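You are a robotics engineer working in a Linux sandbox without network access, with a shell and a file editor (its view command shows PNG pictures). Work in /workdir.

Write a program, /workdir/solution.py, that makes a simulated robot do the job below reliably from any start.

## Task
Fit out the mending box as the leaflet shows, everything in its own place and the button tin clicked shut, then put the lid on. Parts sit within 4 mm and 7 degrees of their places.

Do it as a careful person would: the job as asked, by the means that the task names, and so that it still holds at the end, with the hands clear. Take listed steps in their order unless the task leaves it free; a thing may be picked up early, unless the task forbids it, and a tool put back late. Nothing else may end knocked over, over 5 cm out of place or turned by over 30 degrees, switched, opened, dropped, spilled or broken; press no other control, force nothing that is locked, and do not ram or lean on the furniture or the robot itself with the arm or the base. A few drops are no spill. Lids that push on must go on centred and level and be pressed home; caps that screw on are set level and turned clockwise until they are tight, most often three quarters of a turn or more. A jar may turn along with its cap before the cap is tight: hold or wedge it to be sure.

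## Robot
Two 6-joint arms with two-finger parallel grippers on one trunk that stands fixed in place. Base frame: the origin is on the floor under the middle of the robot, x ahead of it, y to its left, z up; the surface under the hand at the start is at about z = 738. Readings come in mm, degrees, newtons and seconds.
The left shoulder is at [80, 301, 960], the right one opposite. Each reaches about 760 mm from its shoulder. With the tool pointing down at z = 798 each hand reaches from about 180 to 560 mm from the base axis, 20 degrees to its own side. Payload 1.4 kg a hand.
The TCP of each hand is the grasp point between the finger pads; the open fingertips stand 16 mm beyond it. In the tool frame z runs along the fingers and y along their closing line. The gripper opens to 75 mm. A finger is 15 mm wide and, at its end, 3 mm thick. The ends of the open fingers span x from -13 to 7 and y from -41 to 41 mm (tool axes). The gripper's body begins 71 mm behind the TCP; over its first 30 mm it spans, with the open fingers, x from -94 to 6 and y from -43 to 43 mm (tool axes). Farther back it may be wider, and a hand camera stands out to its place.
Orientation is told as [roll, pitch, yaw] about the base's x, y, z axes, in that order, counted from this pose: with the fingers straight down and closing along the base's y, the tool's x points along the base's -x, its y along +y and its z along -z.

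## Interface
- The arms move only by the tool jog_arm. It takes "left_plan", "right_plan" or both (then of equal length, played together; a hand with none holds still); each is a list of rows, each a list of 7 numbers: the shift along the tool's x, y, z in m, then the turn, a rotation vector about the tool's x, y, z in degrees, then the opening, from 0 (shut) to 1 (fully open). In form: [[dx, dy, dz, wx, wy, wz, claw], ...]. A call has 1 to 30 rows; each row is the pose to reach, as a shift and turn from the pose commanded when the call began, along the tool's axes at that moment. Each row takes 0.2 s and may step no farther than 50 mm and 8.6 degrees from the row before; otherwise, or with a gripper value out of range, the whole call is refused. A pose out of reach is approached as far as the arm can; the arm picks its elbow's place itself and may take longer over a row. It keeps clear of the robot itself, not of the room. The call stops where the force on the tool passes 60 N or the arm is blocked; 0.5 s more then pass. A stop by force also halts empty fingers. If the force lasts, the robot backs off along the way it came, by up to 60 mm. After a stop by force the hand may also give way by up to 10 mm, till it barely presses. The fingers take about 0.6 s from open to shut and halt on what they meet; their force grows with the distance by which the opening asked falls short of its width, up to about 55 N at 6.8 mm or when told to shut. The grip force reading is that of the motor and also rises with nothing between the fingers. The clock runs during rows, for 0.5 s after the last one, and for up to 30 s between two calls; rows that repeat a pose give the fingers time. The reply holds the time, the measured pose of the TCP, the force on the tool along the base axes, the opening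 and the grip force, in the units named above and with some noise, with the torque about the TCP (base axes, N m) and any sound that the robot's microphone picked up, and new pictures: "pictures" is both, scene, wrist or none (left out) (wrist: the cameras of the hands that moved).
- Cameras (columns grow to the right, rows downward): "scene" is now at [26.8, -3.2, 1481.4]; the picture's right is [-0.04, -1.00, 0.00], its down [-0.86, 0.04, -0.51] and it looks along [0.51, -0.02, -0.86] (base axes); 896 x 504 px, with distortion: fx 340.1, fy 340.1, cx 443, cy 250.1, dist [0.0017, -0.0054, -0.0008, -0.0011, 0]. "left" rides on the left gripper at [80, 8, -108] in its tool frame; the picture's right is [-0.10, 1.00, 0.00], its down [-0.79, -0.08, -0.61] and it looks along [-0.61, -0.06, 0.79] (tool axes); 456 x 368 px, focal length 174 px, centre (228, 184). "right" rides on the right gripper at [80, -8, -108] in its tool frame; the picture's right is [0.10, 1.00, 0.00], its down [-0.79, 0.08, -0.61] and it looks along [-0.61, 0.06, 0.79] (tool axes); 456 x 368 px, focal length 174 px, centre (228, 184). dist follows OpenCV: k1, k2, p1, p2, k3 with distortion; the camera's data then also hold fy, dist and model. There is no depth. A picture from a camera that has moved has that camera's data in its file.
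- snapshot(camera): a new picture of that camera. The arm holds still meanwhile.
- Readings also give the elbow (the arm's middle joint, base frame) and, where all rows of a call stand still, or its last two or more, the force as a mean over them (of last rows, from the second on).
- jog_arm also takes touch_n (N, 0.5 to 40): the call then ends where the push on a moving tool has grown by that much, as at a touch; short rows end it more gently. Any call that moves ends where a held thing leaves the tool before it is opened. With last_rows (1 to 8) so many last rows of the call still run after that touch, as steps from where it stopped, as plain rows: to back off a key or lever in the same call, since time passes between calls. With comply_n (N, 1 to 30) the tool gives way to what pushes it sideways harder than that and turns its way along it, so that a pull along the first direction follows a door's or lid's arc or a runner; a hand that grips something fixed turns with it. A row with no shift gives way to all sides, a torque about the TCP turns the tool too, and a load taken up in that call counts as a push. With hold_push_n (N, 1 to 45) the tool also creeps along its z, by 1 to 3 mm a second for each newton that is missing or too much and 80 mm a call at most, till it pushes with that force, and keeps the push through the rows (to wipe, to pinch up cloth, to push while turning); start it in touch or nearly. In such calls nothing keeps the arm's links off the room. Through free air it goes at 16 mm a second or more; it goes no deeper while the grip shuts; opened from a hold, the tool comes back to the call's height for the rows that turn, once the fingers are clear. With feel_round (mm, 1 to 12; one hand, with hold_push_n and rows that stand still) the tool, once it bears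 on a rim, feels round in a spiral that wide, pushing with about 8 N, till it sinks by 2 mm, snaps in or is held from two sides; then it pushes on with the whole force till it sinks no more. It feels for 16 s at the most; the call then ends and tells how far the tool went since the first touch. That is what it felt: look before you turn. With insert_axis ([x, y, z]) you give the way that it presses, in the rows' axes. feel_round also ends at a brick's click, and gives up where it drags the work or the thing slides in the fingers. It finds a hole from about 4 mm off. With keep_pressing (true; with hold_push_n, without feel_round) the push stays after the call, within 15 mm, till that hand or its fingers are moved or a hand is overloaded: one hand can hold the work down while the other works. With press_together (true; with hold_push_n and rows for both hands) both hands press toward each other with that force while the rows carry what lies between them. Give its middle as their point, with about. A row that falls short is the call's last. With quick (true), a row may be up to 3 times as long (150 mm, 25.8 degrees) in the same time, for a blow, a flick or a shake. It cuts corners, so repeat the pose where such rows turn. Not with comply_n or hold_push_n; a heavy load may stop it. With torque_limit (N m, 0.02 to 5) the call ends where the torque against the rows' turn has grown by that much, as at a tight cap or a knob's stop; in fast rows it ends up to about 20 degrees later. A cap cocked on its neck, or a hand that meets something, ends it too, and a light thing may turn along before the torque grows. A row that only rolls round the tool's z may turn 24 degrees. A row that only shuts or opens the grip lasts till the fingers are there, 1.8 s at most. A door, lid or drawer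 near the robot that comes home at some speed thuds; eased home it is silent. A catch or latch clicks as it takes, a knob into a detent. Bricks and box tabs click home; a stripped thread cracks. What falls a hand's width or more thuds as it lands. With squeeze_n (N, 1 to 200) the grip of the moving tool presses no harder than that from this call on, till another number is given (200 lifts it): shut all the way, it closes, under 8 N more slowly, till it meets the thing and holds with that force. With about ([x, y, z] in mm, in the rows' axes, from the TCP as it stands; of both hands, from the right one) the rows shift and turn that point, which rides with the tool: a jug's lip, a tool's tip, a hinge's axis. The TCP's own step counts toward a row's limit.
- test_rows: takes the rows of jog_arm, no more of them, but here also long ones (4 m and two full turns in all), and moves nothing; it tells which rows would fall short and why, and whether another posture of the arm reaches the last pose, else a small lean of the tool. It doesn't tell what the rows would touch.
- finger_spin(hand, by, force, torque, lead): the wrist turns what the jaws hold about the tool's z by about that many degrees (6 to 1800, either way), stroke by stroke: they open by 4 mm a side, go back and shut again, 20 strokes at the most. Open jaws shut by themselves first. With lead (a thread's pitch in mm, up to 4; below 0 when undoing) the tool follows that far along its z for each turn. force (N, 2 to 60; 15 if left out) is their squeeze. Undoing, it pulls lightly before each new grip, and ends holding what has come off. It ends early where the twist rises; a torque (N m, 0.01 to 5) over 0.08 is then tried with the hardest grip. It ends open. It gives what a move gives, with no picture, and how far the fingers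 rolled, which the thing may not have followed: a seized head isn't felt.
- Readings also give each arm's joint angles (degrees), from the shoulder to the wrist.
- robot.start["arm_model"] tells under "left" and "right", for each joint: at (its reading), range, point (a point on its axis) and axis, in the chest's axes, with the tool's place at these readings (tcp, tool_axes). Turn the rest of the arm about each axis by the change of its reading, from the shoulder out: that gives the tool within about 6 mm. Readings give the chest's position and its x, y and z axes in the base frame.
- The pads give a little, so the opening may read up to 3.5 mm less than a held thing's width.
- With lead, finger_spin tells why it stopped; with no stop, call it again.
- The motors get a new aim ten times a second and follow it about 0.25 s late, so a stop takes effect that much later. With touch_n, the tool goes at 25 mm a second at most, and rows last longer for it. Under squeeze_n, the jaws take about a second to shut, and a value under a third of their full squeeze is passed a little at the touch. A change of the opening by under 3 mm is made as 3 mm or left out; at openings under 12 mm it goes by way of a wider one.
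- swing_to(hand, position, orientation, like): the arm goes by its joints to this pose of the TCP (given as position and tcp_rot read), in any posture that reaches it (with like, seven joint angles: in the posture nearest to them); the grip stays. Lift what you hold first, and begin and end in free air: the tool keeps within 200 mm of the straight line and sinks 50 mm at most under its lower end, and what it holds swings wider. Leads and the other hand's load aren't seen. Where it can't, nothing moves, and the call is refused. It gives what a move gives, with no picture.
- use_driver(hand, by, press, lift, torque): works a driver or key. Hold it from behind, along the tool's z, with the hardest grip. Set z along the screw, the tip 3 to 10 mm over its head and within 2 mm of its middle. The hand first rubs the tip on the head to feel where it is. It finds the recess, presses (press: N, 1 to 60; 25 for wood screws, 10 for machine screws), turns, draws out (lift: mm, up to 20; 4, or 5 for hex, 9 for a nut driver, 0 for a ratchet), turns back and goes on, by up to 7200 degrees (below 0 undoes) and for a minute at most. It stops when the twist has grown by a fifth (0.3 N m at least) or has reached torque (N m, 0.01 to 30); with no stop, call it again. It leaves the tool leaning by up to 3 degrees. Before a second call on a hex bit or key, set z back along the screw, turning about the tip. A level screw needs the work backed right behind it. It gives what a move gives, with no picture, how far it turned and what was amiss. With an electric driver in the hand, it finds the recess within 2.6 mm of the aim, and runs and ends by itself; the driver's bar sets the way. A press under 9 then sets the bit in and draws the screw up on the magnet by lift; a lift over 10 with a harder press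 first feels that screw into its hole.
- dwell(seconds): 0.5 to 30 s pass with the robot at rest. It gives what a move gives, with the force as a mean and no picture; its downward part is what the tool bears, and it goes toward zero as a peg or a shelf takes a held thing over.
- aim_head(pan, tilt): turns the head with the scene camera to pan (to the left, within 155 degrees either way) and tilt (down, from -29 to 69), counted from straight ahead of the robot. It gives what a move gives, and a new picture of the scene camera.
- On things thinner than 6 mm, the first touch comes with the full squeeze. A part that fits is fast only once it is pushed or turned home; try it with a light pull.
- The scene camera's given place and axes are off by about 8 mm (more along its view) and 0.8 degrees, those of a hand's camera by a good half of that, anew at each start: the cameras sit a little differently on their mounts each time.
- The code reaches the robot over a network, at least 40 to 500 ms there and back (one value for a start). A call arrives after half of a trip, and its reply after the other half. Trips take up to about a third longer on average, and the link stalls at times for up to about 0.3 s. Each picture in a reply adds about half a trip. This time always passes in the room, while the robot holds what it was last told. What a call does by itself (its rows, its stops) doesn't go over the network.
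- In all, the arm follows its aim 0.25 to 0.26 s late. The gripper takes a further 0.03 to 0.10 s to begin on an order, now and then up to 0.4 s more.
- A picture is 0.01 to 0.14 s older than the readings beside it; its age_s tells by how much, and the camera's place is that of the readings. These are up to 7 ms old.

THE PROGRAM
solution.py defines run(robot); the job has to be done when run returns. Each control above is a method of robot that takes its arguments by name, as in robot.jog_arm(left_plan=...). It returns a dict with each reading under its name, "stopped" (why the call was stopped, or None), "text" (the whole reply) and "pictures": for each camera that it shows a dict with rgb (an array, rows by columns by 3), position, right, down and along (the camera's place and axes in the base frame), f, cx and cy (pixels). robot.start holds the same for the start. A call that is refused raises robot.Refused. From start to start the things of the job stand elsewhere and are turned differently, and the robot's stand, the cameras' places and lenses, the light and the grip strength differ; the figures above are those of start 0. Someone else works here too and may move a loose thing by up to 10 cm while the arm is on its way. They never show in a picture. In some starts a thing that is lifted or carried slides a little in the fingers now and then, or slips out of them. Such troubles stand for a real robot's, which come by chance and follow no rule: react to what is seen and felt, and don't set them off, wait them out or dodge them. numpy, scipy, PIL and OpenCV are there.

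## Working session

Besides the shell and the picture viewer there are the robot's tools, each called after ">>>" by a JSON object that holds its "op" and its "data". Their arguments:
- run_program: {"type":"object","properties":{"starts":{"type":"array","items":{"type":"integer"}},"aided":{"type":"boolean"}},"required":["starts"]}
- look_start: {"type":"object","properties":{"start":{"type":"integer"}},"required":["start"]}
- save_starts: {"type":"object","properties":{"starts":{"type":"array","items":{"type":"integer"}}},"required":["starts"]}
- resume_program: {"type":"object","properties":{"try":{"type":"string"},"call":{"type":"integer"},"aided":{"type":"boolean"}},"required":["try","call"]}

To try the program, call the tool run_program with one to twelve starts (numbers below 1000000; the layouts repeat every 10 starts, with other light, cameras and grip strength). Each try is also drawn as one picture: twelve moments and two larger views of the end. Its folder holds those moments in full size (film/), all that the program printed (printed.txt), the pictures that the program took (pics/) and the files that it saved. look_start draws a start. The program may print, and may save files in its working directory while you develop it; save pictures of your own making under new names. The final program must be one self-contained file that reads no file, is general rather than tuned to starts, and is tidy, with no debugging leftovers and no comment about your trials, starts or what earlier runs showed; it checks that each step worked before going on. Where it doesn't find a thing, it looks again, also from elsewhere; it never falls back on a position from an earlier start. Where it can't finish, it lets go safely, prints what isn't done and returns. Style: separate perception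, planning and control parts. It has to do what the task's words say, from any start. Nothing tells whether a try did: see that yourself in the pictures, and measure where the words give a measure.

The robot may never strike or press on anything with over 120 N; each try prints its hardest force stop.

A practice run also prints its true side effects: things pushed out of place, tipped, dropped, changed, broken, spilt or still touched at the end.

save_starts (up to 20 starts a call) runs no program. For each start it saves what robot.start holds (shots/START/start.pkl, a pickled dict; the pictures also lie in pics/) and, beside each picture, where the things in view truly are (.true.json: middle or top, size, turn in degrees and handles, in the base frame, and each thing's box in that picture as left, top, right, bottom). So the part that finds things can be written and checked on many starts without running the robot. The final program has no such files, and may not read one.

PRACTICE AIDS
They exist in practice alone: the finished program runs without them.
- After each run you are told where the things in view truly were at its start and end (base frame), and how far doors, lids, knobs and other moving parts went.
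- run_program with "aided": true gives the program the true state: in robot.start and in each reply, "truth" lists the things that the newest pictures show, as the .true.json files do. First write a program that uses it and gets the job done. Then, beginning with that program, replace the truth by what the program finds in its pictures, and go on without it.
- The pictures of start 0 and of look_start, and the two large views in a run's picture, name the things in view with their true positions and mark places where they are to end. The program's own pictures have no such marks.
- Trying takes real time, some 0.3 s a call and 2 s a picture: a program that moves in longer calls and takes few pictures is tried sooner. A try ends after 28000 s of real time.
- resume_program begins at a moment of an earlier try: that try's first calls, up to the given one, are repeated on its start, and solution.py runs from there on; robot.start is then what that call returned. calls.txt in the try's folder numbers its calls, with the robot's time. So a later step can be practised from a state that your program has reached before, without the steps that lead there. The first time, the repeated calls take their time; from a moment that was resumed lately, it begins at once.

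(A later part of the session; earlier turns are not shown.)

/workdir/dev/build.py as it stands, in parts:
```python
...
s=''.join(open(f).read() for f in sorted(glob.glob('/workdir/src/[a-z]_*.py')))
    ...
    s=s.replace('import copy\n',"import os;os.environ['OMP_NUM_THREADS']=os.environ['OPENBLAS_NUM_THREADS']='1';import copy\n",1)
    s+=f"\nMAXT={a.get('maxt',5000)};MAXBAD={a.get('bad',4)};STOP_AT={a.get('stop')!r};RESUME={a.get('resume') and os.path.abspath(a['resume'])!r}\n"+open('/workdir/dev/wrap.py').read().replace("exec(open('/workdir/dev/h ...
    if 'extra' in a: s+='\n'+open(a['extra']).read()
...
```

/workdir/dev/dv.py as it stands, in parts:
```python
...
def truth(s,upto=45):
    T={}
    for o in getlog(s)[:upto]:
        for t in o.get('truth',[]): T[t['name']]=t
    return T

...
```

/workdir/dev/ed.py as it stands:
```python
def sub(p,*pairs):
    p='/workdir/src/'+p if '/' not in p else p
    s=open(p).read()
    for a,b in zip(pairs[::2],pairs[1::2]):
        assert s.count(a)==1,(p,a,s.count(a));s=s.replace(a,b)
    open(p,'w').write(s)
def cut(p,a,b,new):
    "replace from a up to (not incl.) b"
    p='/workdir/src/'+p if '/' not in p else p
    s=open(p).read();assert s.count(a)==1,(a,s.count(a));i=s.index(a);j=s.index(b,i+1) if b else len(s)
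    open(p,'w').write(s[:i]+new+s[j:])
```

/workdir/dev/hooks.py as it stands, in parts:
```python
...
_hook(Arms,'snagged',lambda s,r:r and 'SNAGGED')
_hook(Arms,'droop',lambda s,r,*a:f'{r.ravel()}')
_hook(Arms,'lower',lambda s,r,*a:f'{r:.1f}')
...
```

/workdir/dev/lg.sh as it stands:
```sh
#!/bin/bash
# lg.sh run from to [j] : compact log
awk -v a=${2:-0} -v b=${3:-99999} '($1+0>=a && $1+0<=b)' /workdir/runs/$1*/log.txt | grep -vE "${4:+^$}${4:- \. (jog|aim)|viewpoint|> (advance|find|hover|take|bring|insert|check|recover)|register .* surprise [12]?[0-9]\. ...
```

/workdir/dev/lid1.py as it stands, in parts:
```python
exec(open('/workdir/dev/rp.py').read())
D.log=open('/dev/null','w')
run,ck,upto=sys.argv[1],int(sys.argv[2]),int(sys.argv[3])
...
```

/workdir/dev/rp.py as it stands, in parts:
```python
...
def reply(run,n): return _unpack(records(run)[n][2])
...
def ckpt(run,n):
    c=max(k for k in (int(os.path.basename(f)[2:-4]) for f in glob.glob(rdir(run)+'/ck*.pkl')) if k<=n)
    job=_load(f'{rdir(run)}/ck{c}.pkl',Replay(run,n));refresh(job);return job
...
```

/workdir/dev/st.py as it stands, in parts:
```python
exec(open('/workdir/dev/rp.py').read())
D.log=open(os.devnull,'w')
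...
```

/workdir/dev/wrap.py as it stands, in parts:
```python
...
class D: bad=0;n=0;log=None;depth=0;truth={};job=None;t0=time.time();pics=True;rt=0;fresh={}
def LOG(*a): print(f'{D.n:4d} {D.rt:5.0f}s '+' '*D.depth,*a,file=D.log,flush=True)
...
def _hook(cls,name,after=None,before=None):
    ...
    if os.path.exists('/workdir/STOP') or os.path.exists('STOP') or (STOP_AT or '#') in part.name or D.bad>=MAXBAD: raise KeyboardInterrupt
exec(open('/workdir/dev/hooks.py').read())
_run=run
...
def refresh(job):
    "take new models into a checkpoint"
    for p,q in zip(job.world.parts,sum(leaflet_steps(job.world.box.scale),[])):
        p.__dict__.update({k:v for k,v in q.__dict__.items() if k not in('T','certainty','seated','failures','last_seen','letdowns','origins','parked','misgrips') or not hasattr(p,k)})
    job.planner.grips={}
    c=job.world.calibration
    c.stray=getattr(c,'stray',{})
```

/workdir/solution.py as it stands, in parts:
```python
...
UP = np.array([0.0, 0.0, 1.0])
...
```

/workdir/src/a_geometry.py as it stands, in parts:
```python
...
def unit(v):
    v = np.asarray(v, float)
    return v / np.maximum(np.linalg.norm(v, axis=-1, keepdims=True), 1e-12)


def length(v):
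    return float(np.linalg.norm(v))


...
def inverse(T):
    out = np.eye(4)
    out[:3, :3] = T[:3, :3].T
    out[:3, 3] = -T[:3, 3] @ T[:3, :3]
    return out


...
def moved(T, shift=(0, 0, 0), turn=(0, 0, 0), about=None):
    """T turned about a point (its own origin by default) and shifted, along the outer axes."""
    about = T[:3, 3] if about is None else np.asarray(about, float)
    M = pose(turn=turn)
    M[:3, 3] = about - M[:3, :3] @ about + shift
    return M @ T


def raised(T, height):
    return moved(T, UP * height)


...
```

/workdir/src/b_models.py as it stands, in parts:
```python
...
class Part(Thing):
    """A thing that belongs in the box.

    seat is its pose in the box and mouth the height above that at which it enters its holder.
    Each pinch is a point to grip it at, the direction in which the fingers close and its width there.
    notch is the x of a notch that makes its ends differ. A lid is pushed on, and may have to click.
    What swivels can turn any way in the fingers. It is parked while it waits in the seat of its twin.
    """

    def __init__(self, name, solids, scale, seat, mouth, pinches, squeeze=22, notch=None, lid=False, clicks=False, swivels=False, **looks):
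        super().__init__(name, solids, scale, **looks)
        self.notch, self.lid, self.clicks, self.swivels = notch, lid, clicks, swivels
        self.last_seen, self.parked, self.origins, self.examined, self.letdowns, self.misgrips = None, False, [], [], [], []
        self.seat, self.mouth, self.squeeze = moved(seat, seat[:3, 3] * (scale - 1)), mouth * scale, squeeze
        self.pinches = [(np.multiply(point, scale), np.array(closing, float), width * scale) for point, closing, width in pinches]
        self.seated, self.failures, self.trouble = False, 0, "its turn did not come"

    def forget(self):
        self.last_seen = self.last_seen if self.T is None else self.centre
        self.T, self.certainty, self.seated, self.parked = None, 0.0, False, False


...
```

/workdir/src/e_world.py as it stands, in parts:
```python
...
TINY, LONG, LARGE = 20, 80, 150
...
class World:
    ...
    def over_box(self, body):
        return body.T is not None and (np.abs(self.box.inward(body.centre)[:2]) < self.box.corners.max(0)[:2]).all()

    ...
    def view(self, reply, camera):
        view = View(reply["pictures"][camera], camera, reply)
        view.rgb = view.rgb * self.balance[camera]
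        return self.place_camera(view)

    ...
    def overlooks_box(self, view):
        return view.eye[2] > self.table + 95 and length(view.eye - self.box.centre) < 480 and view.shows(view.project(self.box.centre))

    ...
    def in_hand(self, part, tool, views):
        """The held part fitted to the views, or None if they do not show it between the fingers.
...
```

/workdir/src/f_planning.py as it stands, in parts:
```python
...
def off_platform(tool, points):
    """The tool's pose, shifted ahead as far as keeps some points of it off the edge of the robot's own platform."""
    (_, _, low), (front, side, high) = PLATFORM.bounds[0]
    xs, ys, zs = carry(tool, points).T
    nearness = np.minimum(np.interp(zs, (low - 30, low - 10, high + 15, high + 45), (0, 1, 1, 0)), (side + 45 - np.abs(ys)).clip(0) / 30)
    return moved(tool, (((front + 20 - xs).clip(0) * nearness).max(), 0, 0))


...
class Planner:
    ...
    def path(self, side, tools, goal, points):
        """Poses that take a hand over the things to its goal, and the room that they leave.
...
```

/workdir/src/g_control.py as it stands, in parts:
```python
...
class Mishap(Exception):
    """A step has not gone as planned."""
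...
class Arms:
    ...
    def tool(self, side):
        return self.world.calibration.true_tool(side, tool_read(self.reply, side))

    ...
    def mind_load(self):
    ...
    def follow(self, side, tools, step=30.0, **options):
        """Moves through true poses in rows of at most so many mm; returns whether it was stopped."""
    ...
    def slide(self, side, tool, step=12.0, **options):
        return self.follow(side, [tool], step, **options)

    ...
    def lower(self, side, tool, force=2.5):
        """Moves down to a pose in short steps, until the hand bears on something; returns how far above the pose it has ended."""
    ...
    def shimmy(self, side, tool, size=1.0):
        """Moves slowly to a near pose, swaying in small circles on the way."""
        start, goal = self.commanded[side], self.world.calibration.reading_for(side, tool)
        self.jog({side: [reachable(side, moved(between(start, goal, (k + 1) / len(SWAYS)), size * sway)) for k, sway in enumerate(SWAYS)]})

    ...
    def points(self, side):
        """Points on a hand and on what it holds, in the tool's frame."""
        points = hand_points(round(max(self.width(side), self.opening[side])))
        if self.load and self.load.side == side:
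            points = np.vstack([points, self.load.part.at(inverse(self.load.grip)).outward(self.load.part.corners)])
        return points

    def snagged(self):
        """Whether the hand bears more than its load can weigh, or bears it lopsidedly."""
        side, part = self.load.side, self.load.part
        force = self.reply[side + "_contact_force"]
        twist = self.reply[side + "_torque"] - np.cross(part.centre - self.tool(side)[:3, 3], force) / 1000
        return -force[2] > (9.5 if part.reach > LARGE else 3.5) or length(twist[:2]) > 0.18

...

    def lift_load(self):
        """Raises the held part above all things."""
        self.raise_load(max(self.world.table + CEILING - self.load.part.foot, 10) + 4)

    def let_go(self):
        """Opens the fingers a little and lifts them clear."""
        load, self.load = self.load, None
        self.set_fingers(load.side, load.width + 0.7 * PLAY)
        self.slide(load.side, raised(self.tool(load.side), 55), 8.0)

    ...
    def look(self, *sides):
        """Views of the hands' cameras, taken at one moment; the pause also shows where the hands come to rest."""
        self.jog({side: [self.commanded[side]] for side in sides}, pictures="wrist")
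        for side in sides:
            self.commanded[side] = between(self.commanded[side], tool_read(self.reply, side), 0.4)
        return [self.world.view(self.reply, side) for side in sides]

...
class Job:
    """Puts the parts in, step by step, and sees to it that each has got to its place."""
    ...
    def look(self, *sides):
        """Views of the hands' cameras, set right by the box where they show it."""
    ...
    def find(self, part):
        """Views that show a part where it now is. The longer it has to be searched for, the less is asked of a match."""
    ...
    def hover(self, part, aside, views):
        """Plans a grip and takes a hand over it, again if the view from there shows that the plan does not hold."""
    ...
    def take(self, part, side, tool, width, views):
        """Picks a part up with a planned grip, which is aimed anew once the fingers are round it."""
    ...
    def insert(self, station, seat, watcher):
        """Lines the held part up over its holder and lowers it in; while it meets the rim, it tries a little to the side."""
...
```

```bash
cd /workdir && cat > /tmp/e4.py <<'EOF'
import sys;sys.path.insert(0,'/workdir/dev')
from ed import *
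cut('g_control.py','    def snagged(self):','    def lift_load(self):','''    def burden(self):
        """The weight that the loaded hand bears, and the level torque about the middle of its load."""
        side, part = self.load.side, self.load.part
        force = self.reply[side + "_contact_force"]
        return -force[2], (self.reply[side + "_torque"] - np.cross(part.centre - self.tool(side)[:3, 3], force) / 1000) * (1, 1, 0)

    def snagged(self):
        """Whether the hand bears more than its load can weigh, or bears it lopsidedly."""
        weight, torque = self.burden()
        return weight > (9.5 if self.load.part.reach > LARGE else 3.5) or length(torque) > 0.16

    def shed_tray(self, start):
        """Lets the weight of a tray draw it off the held lid, which fits it tightly and gives only slowly.

        The tray's heavy edge leans on the table just so much that the rest pulls evenly. The lid gives in the
        fingers too, so this ends once the hand has had to rise by a few mm.
        """
        side, part, (hanging, torque) = self.load.side, self.load.part, self.burden()
        axis, heights = unit(torque), [20.0]
        while part.patience > 0 and len(heights) < 28 and heights[-1] < min(heights[6:], default=np.inf) + 6:
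            seconds = 1 if len(heights) < 8 else 30
            self.slide(side, moved(start, heights[-1] * UP, 3 * axis))
            self.reply, part.patience = self.robot.dwell(seconds=seconds), part.patience - seconds
            weight, torque = self.burden()
            if weight < hanging - 4 and length(torque) < 0.12:
                break
            heights.append(np.clip(heights[-1] - 12 * torque @ axis, 8, 45))
        self.slide(side, raised(start, heights[-1] + 5))
        self.lower(side, start)

    def raise_load(self, height):
        """Raises the held part round the platform's edge. If its holder comes along, it is put back and worked loose, or else let go."""
        side, part, start = self.load.side, self.load.part, self.tool(self.load.side)
        way = [off_platform(raised(start, rise), self.points(side)) for rise in np.linspace(0, height, int(height / 9) + 2)[1:]]
        for sway in (1, 2, 3, None):
            self.follow(side, way[:7])
            if not self.snagged():
                return self.follow(side, way[7:])
            if part.reach > LARGE and not self.world.over_box(part):
                self.shed_tray(start)
                break
            self.slide(side, start, 6.0)
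            if sway:
                self.shimmy(side, way[:3][-1], sway)
        self.let_go()
        raise Mishap("it is stuck")

''')
sub('b_models.py','self.seated, self.failures, self.trouble = False, 0, "its turn did not come"','self.seated, self.failures, self.patience, self.trouble = False, 0, 2700, "its turn did not come"',
"It is parked while it waits in the seat of its twin.","It is parked while it waits in the seat of its twin.\n    patience is how many seconds may still be spent on freeing it.")
sub('/workdir/dev/wrap.py',"'parked','misgrips')","'parked','misgrips','patience')")
sub('/workdir/dev/hooks.py',"_hook(Arms,'droop'","_hook(Arms,'burden',lambda s,r:r[0]>3.5 and f'{r[0]:.1f} {(r[1]*100).round()} z {s.tool(s.load.side)[2,3]:.1f} cmd {s.commanded[s.load.side][2,3]:.1f} '+str([(D.truth[k][0]['centre'],D.truth[k][0]['tilt']) for k in ('mending box lid','divider tray') if k in D.truth]))\n_hook(Arms,'droop'")
EOF
python /tmp/e4.py; cat > /tmp/x8.py <<'EOF'
def _exp(s):
    a,w,pl=s.arms,s.world,s.planner;lid=w.parts[-1];lid.patience=int(open('/tmp/mode').read())
    for k in range(8):
        try:
            if not a.load:
                views=s.find(lid);side,tool,width,st=s.hover(lid,False,views);s.take(lid,side,tool,width,views)
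            else: a.lift_load()
            a.look('right');LOG('EXP free');break
        except Mishap: LOG('EXP stuck')
        if lid.patience<=0 and k: break
    raise KeyboardInterrupt
Job.fit_out=_exp
EOF
echo 180 > /tmp/mode; python dev/build.py extra=/tmp/x8.py bad=20 resume=runs/043_start25/ck65.pkl
```

```text
2960 lines
```

>>> {"op": "resume_program", "data": {"try": "043_start25", "call": 65, "aided": true}}

```text
start 25: the program ran to its end; ended at 633 s after 144 calls; force stops 0; side effects: none; picture: runs/045_start25/film.png
truly, at the start (base frame, mm): mending box middle [478.0, -118.0, 773.0], turned -102.0 degrees; long divider middle [380.0, -354.0, 771.0], turned -14.0 degrees; short divider middle [351.0, -292.0, 771.0], turned -14.0 degrees; short divider middle [427.0, -338.0, 771.0], turned -14.0 degrees; mending box lid middle [355.0, -458.0, 783.0], turned -14.0 degrees; white thread reel middle [532.0, 83.0, 776.0], turned -102.0 degrees; yellow thread reel middle [456.0, 127.0, 776.0], turned 60.0 degrees; red thread reel middle [604.0, 205.0, 776.0], turned 143.0 degrees; green thread reel middle [560.0, 218.0, 776.0], turned -102.0 degrees; blue thread reel middle [632.0, 49.0, 776.0], turned 6.0 degrees; black thread reel middle [801.0, 194.0, 770.0], turned 161.0 degrees; gold thimble middle [386.0, 264.0, 758.0], turned 94.0 degrees; silver thimble middle [392.0, 90.0, 761.0], turned -119.0 degrees; green needle case middle [469.0, 167.0, 782.0], turned -102.0 degrees; purple needle case middle [494.0, 333.0, 782.0], turned -163.0 degrees; pin cushion middle [574.0, 286.0, 777.0], turned -102.0 degrees
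truly, at the end (base frame, mm): mending box middle [478.0, -118.0, 773.0], turned -102.0 degrees; long divider middle [384.0, -367.0, 771.0], turned -14.0 degrees; short divider middle [356.0, -305.0, 771.0], turned -14.0 degrees; short divider middle [417.0, -348.0, 771.0], turned -14.0 degrees; mending box lid middle [354.0, -470.0, 785.0], turned -14.0 degrees; yellow thread reel middle [456.0, 127.0, 776.0], turned 60.0 degrees; blue thread reel middle [632.0, 49.0, 776.0], turned 6.0 degrees; black thread reel middle [801.0, 194.0, 770.0], turned 161.0 degrees; gold thimble middle [386.0, 264.0, 758.0], turned 94.0 degrees; silver thimble middle [392.0, 90.0, 761.0], turned -119.0 degrees; green needle case middle [469.0, 167.0, 782.0], turned -102.0 degrees; tape measure middle [381.0, 210.0, 775.0], turned 30.0 degrees; darning mushroom middle [483.0, 234.0, 782.0], turned -102.0 degrees; divider tray middle [364.0, -430.0, 752.0], turned -104.0 degrees; mending box leaflet middle [786.0, -201.0, 866.0], turned -102.0 degrees; notions tray middle [513.0, 196.0, 762.0], turned -102.0 degrees
stopped
```

```bash
cd /workdir; X="path|search_for|viewpoint|register" W=150 dev/lg.sh 045_start25 0 999
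```

```text
66 burden 13.2 [-39 1 0] z 868.8 cmd 873.9 [([353.0, -461.0, 836.0], 1), ([363.0, -422.0, 805.0], 1)]
66 snagged SNAGGED
66 burden 13.2 [-39 1 0] z 868.8 cmd 873.9 [([353.0, -461.0, 836.0], 1), ([363.0, -422.0, 805.0], 1)]
68  dwe 0 {'seconds': 1} [469.1, -124.9, 881.5] F [0.9, 0.1, 0.0] w 75.0 
68 burden 12.1 [-34 12 -0] z 828.8 cmd 831.7 [([353.0, -463.0, 797.0], 4), ([362.0, -425.0, 763.0], 4)]
70  dwe 0 {'seconds': 1} [469.1, -124.9, 881.5] F [0.6, -1.4, -0.1] w 75.0 
70 burden 10.6 [-22 10 -0] z 826.4 cmd 827.6 [([353.0, -463.0, 795.0], 4), ([363.0, -424.0, 761.0], 4)]
72  dwe 0 {'seconds': 1} [469.1, -124.8, 881.5] F [1.0, -0.8, 0.3] w 75.0 
72 burden 9.1 [-2 7 0] z 824.1 cmd 824.9 [([354.0, -462.0, 793.0], 3), ([363.0, -423.0, 760.0], 3)]
77 lower 0.5
79 EXP stuck
81 review box lid True [361.2 -461.2 780.3] tilt 0 cert 0.47 terr [6.2 0.8 -2.7]
81 review long divider False [385.6 -356.9 770.2] tilt 0 cert 0.36 terr [5.6 1.1 -0.8]
81 review short divider 1 True [431.7 -339.6 769.8] tilt 0 cert 0.24 terr [4.7 2.4 -1.2]
81 review short divider 2 False [356 -292.1 770.4] tilt 0 cert 0.18 terr [4 3.9 -0.6]
81 pick box lid cost 0.6 right [361 -461 814] tilt 7 width 13 stations 1
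83 review box lid True [361.4 -460 780] tilt 0 cert 0.44 terr [6.4 2 -3]
90 lower 0.0
91 review box lid True [361.2 -461.2 780.3] tilt 0 cert 0.47 terr [6.2 0.8 -2.7]
92 lower -0.3
94 burden 12.3 [-33 5 -0] z 867.8 cmd 872.8 [([353.0, -465.0, 836.0], 1), ([363.0, -426.0, 805.0], 1)]
94 snagged SNAGGED
94 burden 12.3 [-33 5 -0] z 867.8 cmd 872.8 [([353.0, -465.0, 836.0], 1), ([363.0, -426.0, 805.0], 1)]
96  dwe 0 {'seconds': 1} [469.1, -124.8, 881.5] F [0.0, -0.3, -0.8] w 75.0 
96 burden 11.9 [-29 10 -0] z 829.1 cmd 831.0 [([352.0, -464.0, 798.0], 4), ([362.0, -426.0, 765.0], 4)]
98  dwe 0 {'seconds': 1} [469.1, -124.8, 881.5] F [0.9, 0.0, -0.2] w 75.0 
98 burden 12.0 [-32 0 0] z 825.8 cmd 827.3 [([353.0, -464.0, 795.0], 4), ([362.0, -426.0, 761.0], 4)]
100  dwe 0 {'seconds': 1} [469.1, -124.8, 881.5] F [1.0, -0.1, 0.2] w 75.0 
100 burden 7.1 [14 19 -0] z 823.0 cmd 823.5 [([354.0, -463.0, 792.0], 3), ([364.0, -424.0, 759.0], 3)]
102  dwe 0 {'seconds': 1} [469.1, -124.8, 881.5] F [0.3, -0.7, 0.0] w 75.0 
102 burden 10.7 [-11 -6 -0] z 823.2 cmd 824.8 [([354.0, -462.0, 792.0], 3), ([363.0, -423.0, 759.0], 3)]
104  dwe 0 {'seconds': 1} [469.1, -124.8, 881.5] F [0.7, -0.6, -1.1] w 75.0 
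104 burden 10.7 [-6 6 -0] z 823.2 cmd 823.8 [([354.0, -462.0, 792.0], 3), ([364.0, -423.0, 759.0], 3)]
106  dwe 0 {'seconds': 1} [469.1, -124.8, 881.5] F [1.0, -0.9, -0.9] w 75.0 
106 burden 9.2 [9 12 -0] z 822.7 cmd 823.0 [([354.0, -462.0, 791.0], 2), ([364.0, -423.0, 758.0], 2)]
108  dwe 0 {'seconds': 1} [469.1, -124.8, 881.5] F [-0.3, -0.4, 0.4] w 75.0 
108 burden 8.8 [5 1 0] z 822.9 cmd 823.8 [([354.0, -462.0, 791.0], 2), ([364.0, -423.0, 758.0], 2)]
110  dwe 0 {'seconds': 30} [469.1, -124.8, 881.5] F [0.3, 0.2, 0.1] w 75.0 
110 burden 5.3 [60 -31 -0] z 823.2 cmd 824.4 [([355.0, -460.0, 788.0], 2), ([365.0, -421.0, 756.0], 2)]
117 lower 3.4
119 MISHAP take it is stuck
119 EXP stuck
121 review box lid True [361.9 -459.9 780.4] tilt 0 cert 0.19 terr [7.9 3.1 -3.6]
123 review box lid True [361.5 -461.6 780.7] tilt 0 cert 0.32 terr [7.5 1.4 -3.3]
123 review long divider True [386.4 -356.4 769.4] tilt 0 cert 0.42 terr [4.4 2.6 -1.6]
123 review short divider 1 True [428.8 -339.6 769.6] tilt 0 cert 0.29 terr [3.8 3.4 -1.4]
123 review short divider 2 True [356.5 -294.7 769.9] tilt 0 cert 0.27 terr [2.5 2.3 -1.1]
123 pick box lid cost 0.6 right [361 -461 814] tilt 7 width 13 stations 1
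125 review box lid True [361.2 -461.7 780] tilt 0 cert 0.30 terr [7.2 1.3 -4]
133 lower 0.4
134 review box lid True [361.5 -461.9 780.4] tilt 0 cert 0.44 terr [7.5 1.1 -3.6]
135 lower -0.5
137 burden 12.4 [-31 11 0] z 869.1 cmd 872.7 [([355.0, -466.0, 838.0], 1), ([364.0, -426.0, 806.0], 1)]
137 snagged SNAGGED
137 burden 12.4 [-31 11 0] z 869.1 cmd 872.7 [([355.0, -466.0, 838.0], 1), ([364.0, -426.0, 806.0], 1)]
139  dwe 0 {'seconds': 1} [469.1, -124.8, 881.6] F [0.6, -0.5, 0.2] w 75.0 
139 burden 10.8 [-34 11 0] z 829.5 cmd 831.0 [([354.0, -467.0, 799.0], 4), ([364.0, -429.0, 765.0], 4)]
141  dwe 0 {'seconds': 1} [469.1, -124.8, 881.6] F [0.4, 0.0, -0.5] w 75.0 
141 burden 10.5 [-28 1 -0] z 825.6 cmd 826.7 [([354.0, -467.0, 795.0], 4), ([364.0, -429.0, 761.0], 4)]
143  dwe 0 {'seconds': 1} [469.1, -124.8, 881.6] F [-0.2, -2.3, -1.1] w 75.0 
143 burden 10.0 [3 20 -0] z 823.5 cmd 823.5 [([355.0, -466.0, 793.0], 3), ([365.0, -427.0, 760.0], 3)]
145  dwe 0 {'seconds': 1} [469.1, -124.8, 881.6] F [0.8, -1.0, -0.8] w 75.0 
145 burden 9.1 [4 -7 0] z 821.8 cmd 823.0 [([355.0, -464.0, 791.0], 2), ([365.0, -425.0, 758.0], 2)]
147  dwe 0 {'seconds': 1} [469.1, -124.8, 881.6] F [0.3, -0.5, -0.6] w 75.0 
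147 burden 9.5 [3 -21 -0] z 822.4 cmd 823.8 [([355.0, -463.0, 791.0], 2), ([365.0, -424.0, 758.0], 2)]
149  dwe 0 {'seconds': 1} [469.1, -124.8, 881.6] F [0.8, -0.9, -1.0] w 75.0 
149 burden 6.8 [40 8 -0] z 823.0 cmd 825.0 [([355.0, -464.0, 792.0], 3), ([365.0, -425.0, 758.0], 2)]
151  dwe 0 {'seconds': 1} [469.1, -124.8, 881.6] F [0.8, 0.1, -1.2] w 75.0 
151 burden 10.8 [-9 3 0] z 825.0 cmd 829.2 [([354.0, -465.0, 793.0], 3), ([364.0, -427.0, 760.0], 3)]
153  dwe 0 {'seconds': 30} [469.1, -124.8, 881.6] F [0.2, -0.8, -0.1] w 75.0 
153 burden 8.4 [20 -20 0] z 824.8 cmd 828.1 [([355.0, -465.0, 792.0], 2), ([365.0, -426.0, 758.0], 2)]
155  dwe 0 {'seconds': 30} [469.1, -124.8, 881.6] F [-0.5, 0.2, -0.4] w 75.0 
155 burden 9.0 [2 -17 -0] z 827.5 cmd 831.2 [([354.0, -466.0, 793.0], 3), ([364.0, -427.0, 759.0], 3)]
157  dwe 0 {'seconds': 30} [469.1, -124.8, 881.6] F [1.3, -0.7, 0.1] w 75.0 
157 burden 8.9 [28 -21 -0] z 828.7 cmd 832.1 [([354.0, -465.0, 792.0], 2), ([364.0, -427.0, 758.0], 2)]
164 lower 5.8
166 MISHAP take it is stuck
166 EXP stuck
168 review box lid True [361.1 -467.5 781.3] tilt 0 cert 0.41 terr [7.1 -0.5 -3.7]
168 review long divider True [386.7 -360.5 769.6] tilt 0 cert 0.15 terr [3.7 2.5 -1.4]
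168 review short divider 1 True [424.9 -342.4 769.4] tilt 0 cert 0.28 terr [4.9 2.6 -1.6]
168 review short divider 2 False [356.5 -294.7 769.9] tilt 0 cert 0.27 terr [1.5 6.3 -1.1]
168 pick box lid cost 0.6 right [361 -467 815] tilt 8 width 13 stations 1
170 review box lid True [360.4 -464.9 781.6] tilt 0 cert 0.29 terr [6.4 2.1 -3.4]
178 lower -0.3
179 review box lid True [361.1 -467.5 781.3] tilt 0 cert 0.40 terr [7.1 -0.5 -3.7]
180 lower -0.6
182 burden 13.1 [-33 6 0] z 868.4 cmd 873.0 [([354.0, -471.0, 838.0], 1), ([363.0, -432.0, 805.0], 1)]
182 snagged SNAGGED
182 burden 13.1 [-33 6 0] z 868.4 cmd 873.0 [([354.0, -471.0, 838.0], 1), ([363.0, -432.0, 805.0], 1)]
184  dwe 0 {'seconds': 1} [469.1, -124.7, 881.6] F [1.0, -0.4, -0.3] w 75.0 
184 burden 11.0 [-36 5 -0] z 830.1 cmd 831.7 [([352.0, -471.0, 800.0], 4), ([362.0, -433.0, 765.0], 4)]
186  dwe 0 {'seconds': 1} [469.1, -124.8, 881.6] F [1.3, -0.5, 0.5] w 75.0 
186 burden 11.2 [-37 -5 -0] z 825.7 cmd 827.4 [([352.0, -469.0, 796.0], 3), ([362.0, -431.0, 761.0], 3)]
188  dwe 0 {'seconds': 1} [469.1, -124.8, 881.6] F [-0.2, -0.3, -1.0] w 75.0 
188 burden 7.8 [19 18 -0] z 822.0 cmd 823.1 [([353.0, -468.0, 792.0], 2), ([363.0, -429.0, 758.0], 2)]
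190  dwe 0 {'seconds': 1} [469.1, -124.8, 881.6] F [0.8, -0.3, 0.6] w 75.0 
190 burden 9.2 [8 3 0] z 822.8 cmd 824.9 [([353.0, -468.0, 792.0], 2), ([363.0, -430.0, 758.0], 2)]
192  dwe 0 {'seconds': 1} [469.1, -124.8, 881.6] F [0.1, 0.8, -0.3] w 75.0 
192 burden 11.0 [-14 -8 -0] z 823.3 cmd 825.8 [([353.0, -468.0, 793.0], 2), ([363.0, -430.0, 758.0], 2)]
194  dwe 0 {'seconds': 1} [469.1, -124.8, 881.6] F [0.1, -0.3, -0.6] w 75.0 
194 burden 7.7 [37 -19 0] z 823.0 cmd 824.3 [([354.0, -468.0, 792.0], 2), ([363.0, -429.0, 758.0], 2)]
196  dwe 0 {'seconds': 1} [469.1, -124.8, 881.6] F [-0.1, -0.4, -0.5] w 75.0 
196 burden 10.2 [-9 -6 0] z 825.0 cmd 829.1 [([353.0, -468.0, 794.0], 3), ([363.0, -430.0, 759.0], 3)]
198  dwe 0 {'seconds': 30} [469.1, -124.8, 881.6] F [1.3, 0.0, 0.0] w 75.0 
198 burden 6.2 [50 -2 -0] z 825.2 cmd 828.1 [([354.0, -468.0, 793.0], 2), ([364.0, -430.0, 758.0], 2)]
200  dwe 0 {'seconds': 30} [469.1, -124.8, 881.6] F [0.6, -0.3, -1.1] w 75.0 
200 burden 12.3 [-28 5 -0] z 830.1 cmd 834.1 [([352.0, -471.0, 797.0], 4), ([362.0, -433.0, 761.0], 4)]
207 lower 2.3
209 MISHAP take it is stuck
209 EXP stuck
209 END ['long divider', 'short divider 1', 'short divider 2', 'white reel', 'yellow reel', 'red reel', 'green reel', 'blue reel', 'black reel', 'gree
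```

```bash
cd /workdir && cat > /tmp/t6.py <<'EOF'
exec(open('/workdir/dev/rp.py').read())
job=ckpt('043_start25',65);w=job.world;a=job.arms;run='044_start25'
D.log=open('/dev/null','w')
for n in (67,67,76,85,94,94):
    a.reply=reply(run,n);a.mind_load();v=w.view(a.reply,'right');t=time.time()
    b=w.in_hand(a.load.part,a.tool('right'),[v]);a.load.grip=inverse(b.T)@a.tool('right');print(n,b.agreement,a.load.grip[:3,3],b.centre,time.time()-t,w.overlooks_box(v))
EOF
python /tmp/t6.py
```

```text
67 0.6476683937823834 [ 0.6  0.1 66.1] [ 360.5 -460.2  805.6] 0.18929696083068848 False
67 0.6596858638743456 [ 0.6  0.2 66.1] [ 360.6 -460.1  805.6] 0.19037628173828125 False
76 0.643979057591623 [ 0.7  0.2 66.2] [ 360.6 -460.5  805.5] 0.18997526168823242 False
85 0.6473684210526316 [ 0.8  0.3 66.2] [ 360.8 -460.5  805.7] 0.1870734691619873 False
94 0.6717948717948717 [ 1.5  0.9 71.9] [ 363.1 -457.   800.8] 0.1826329231262207 False
94 0.6871794871794872 [ 1.6  0.6 72.1] [ 363.1 -457.1  800.7] 0.17426800727844238 False
```

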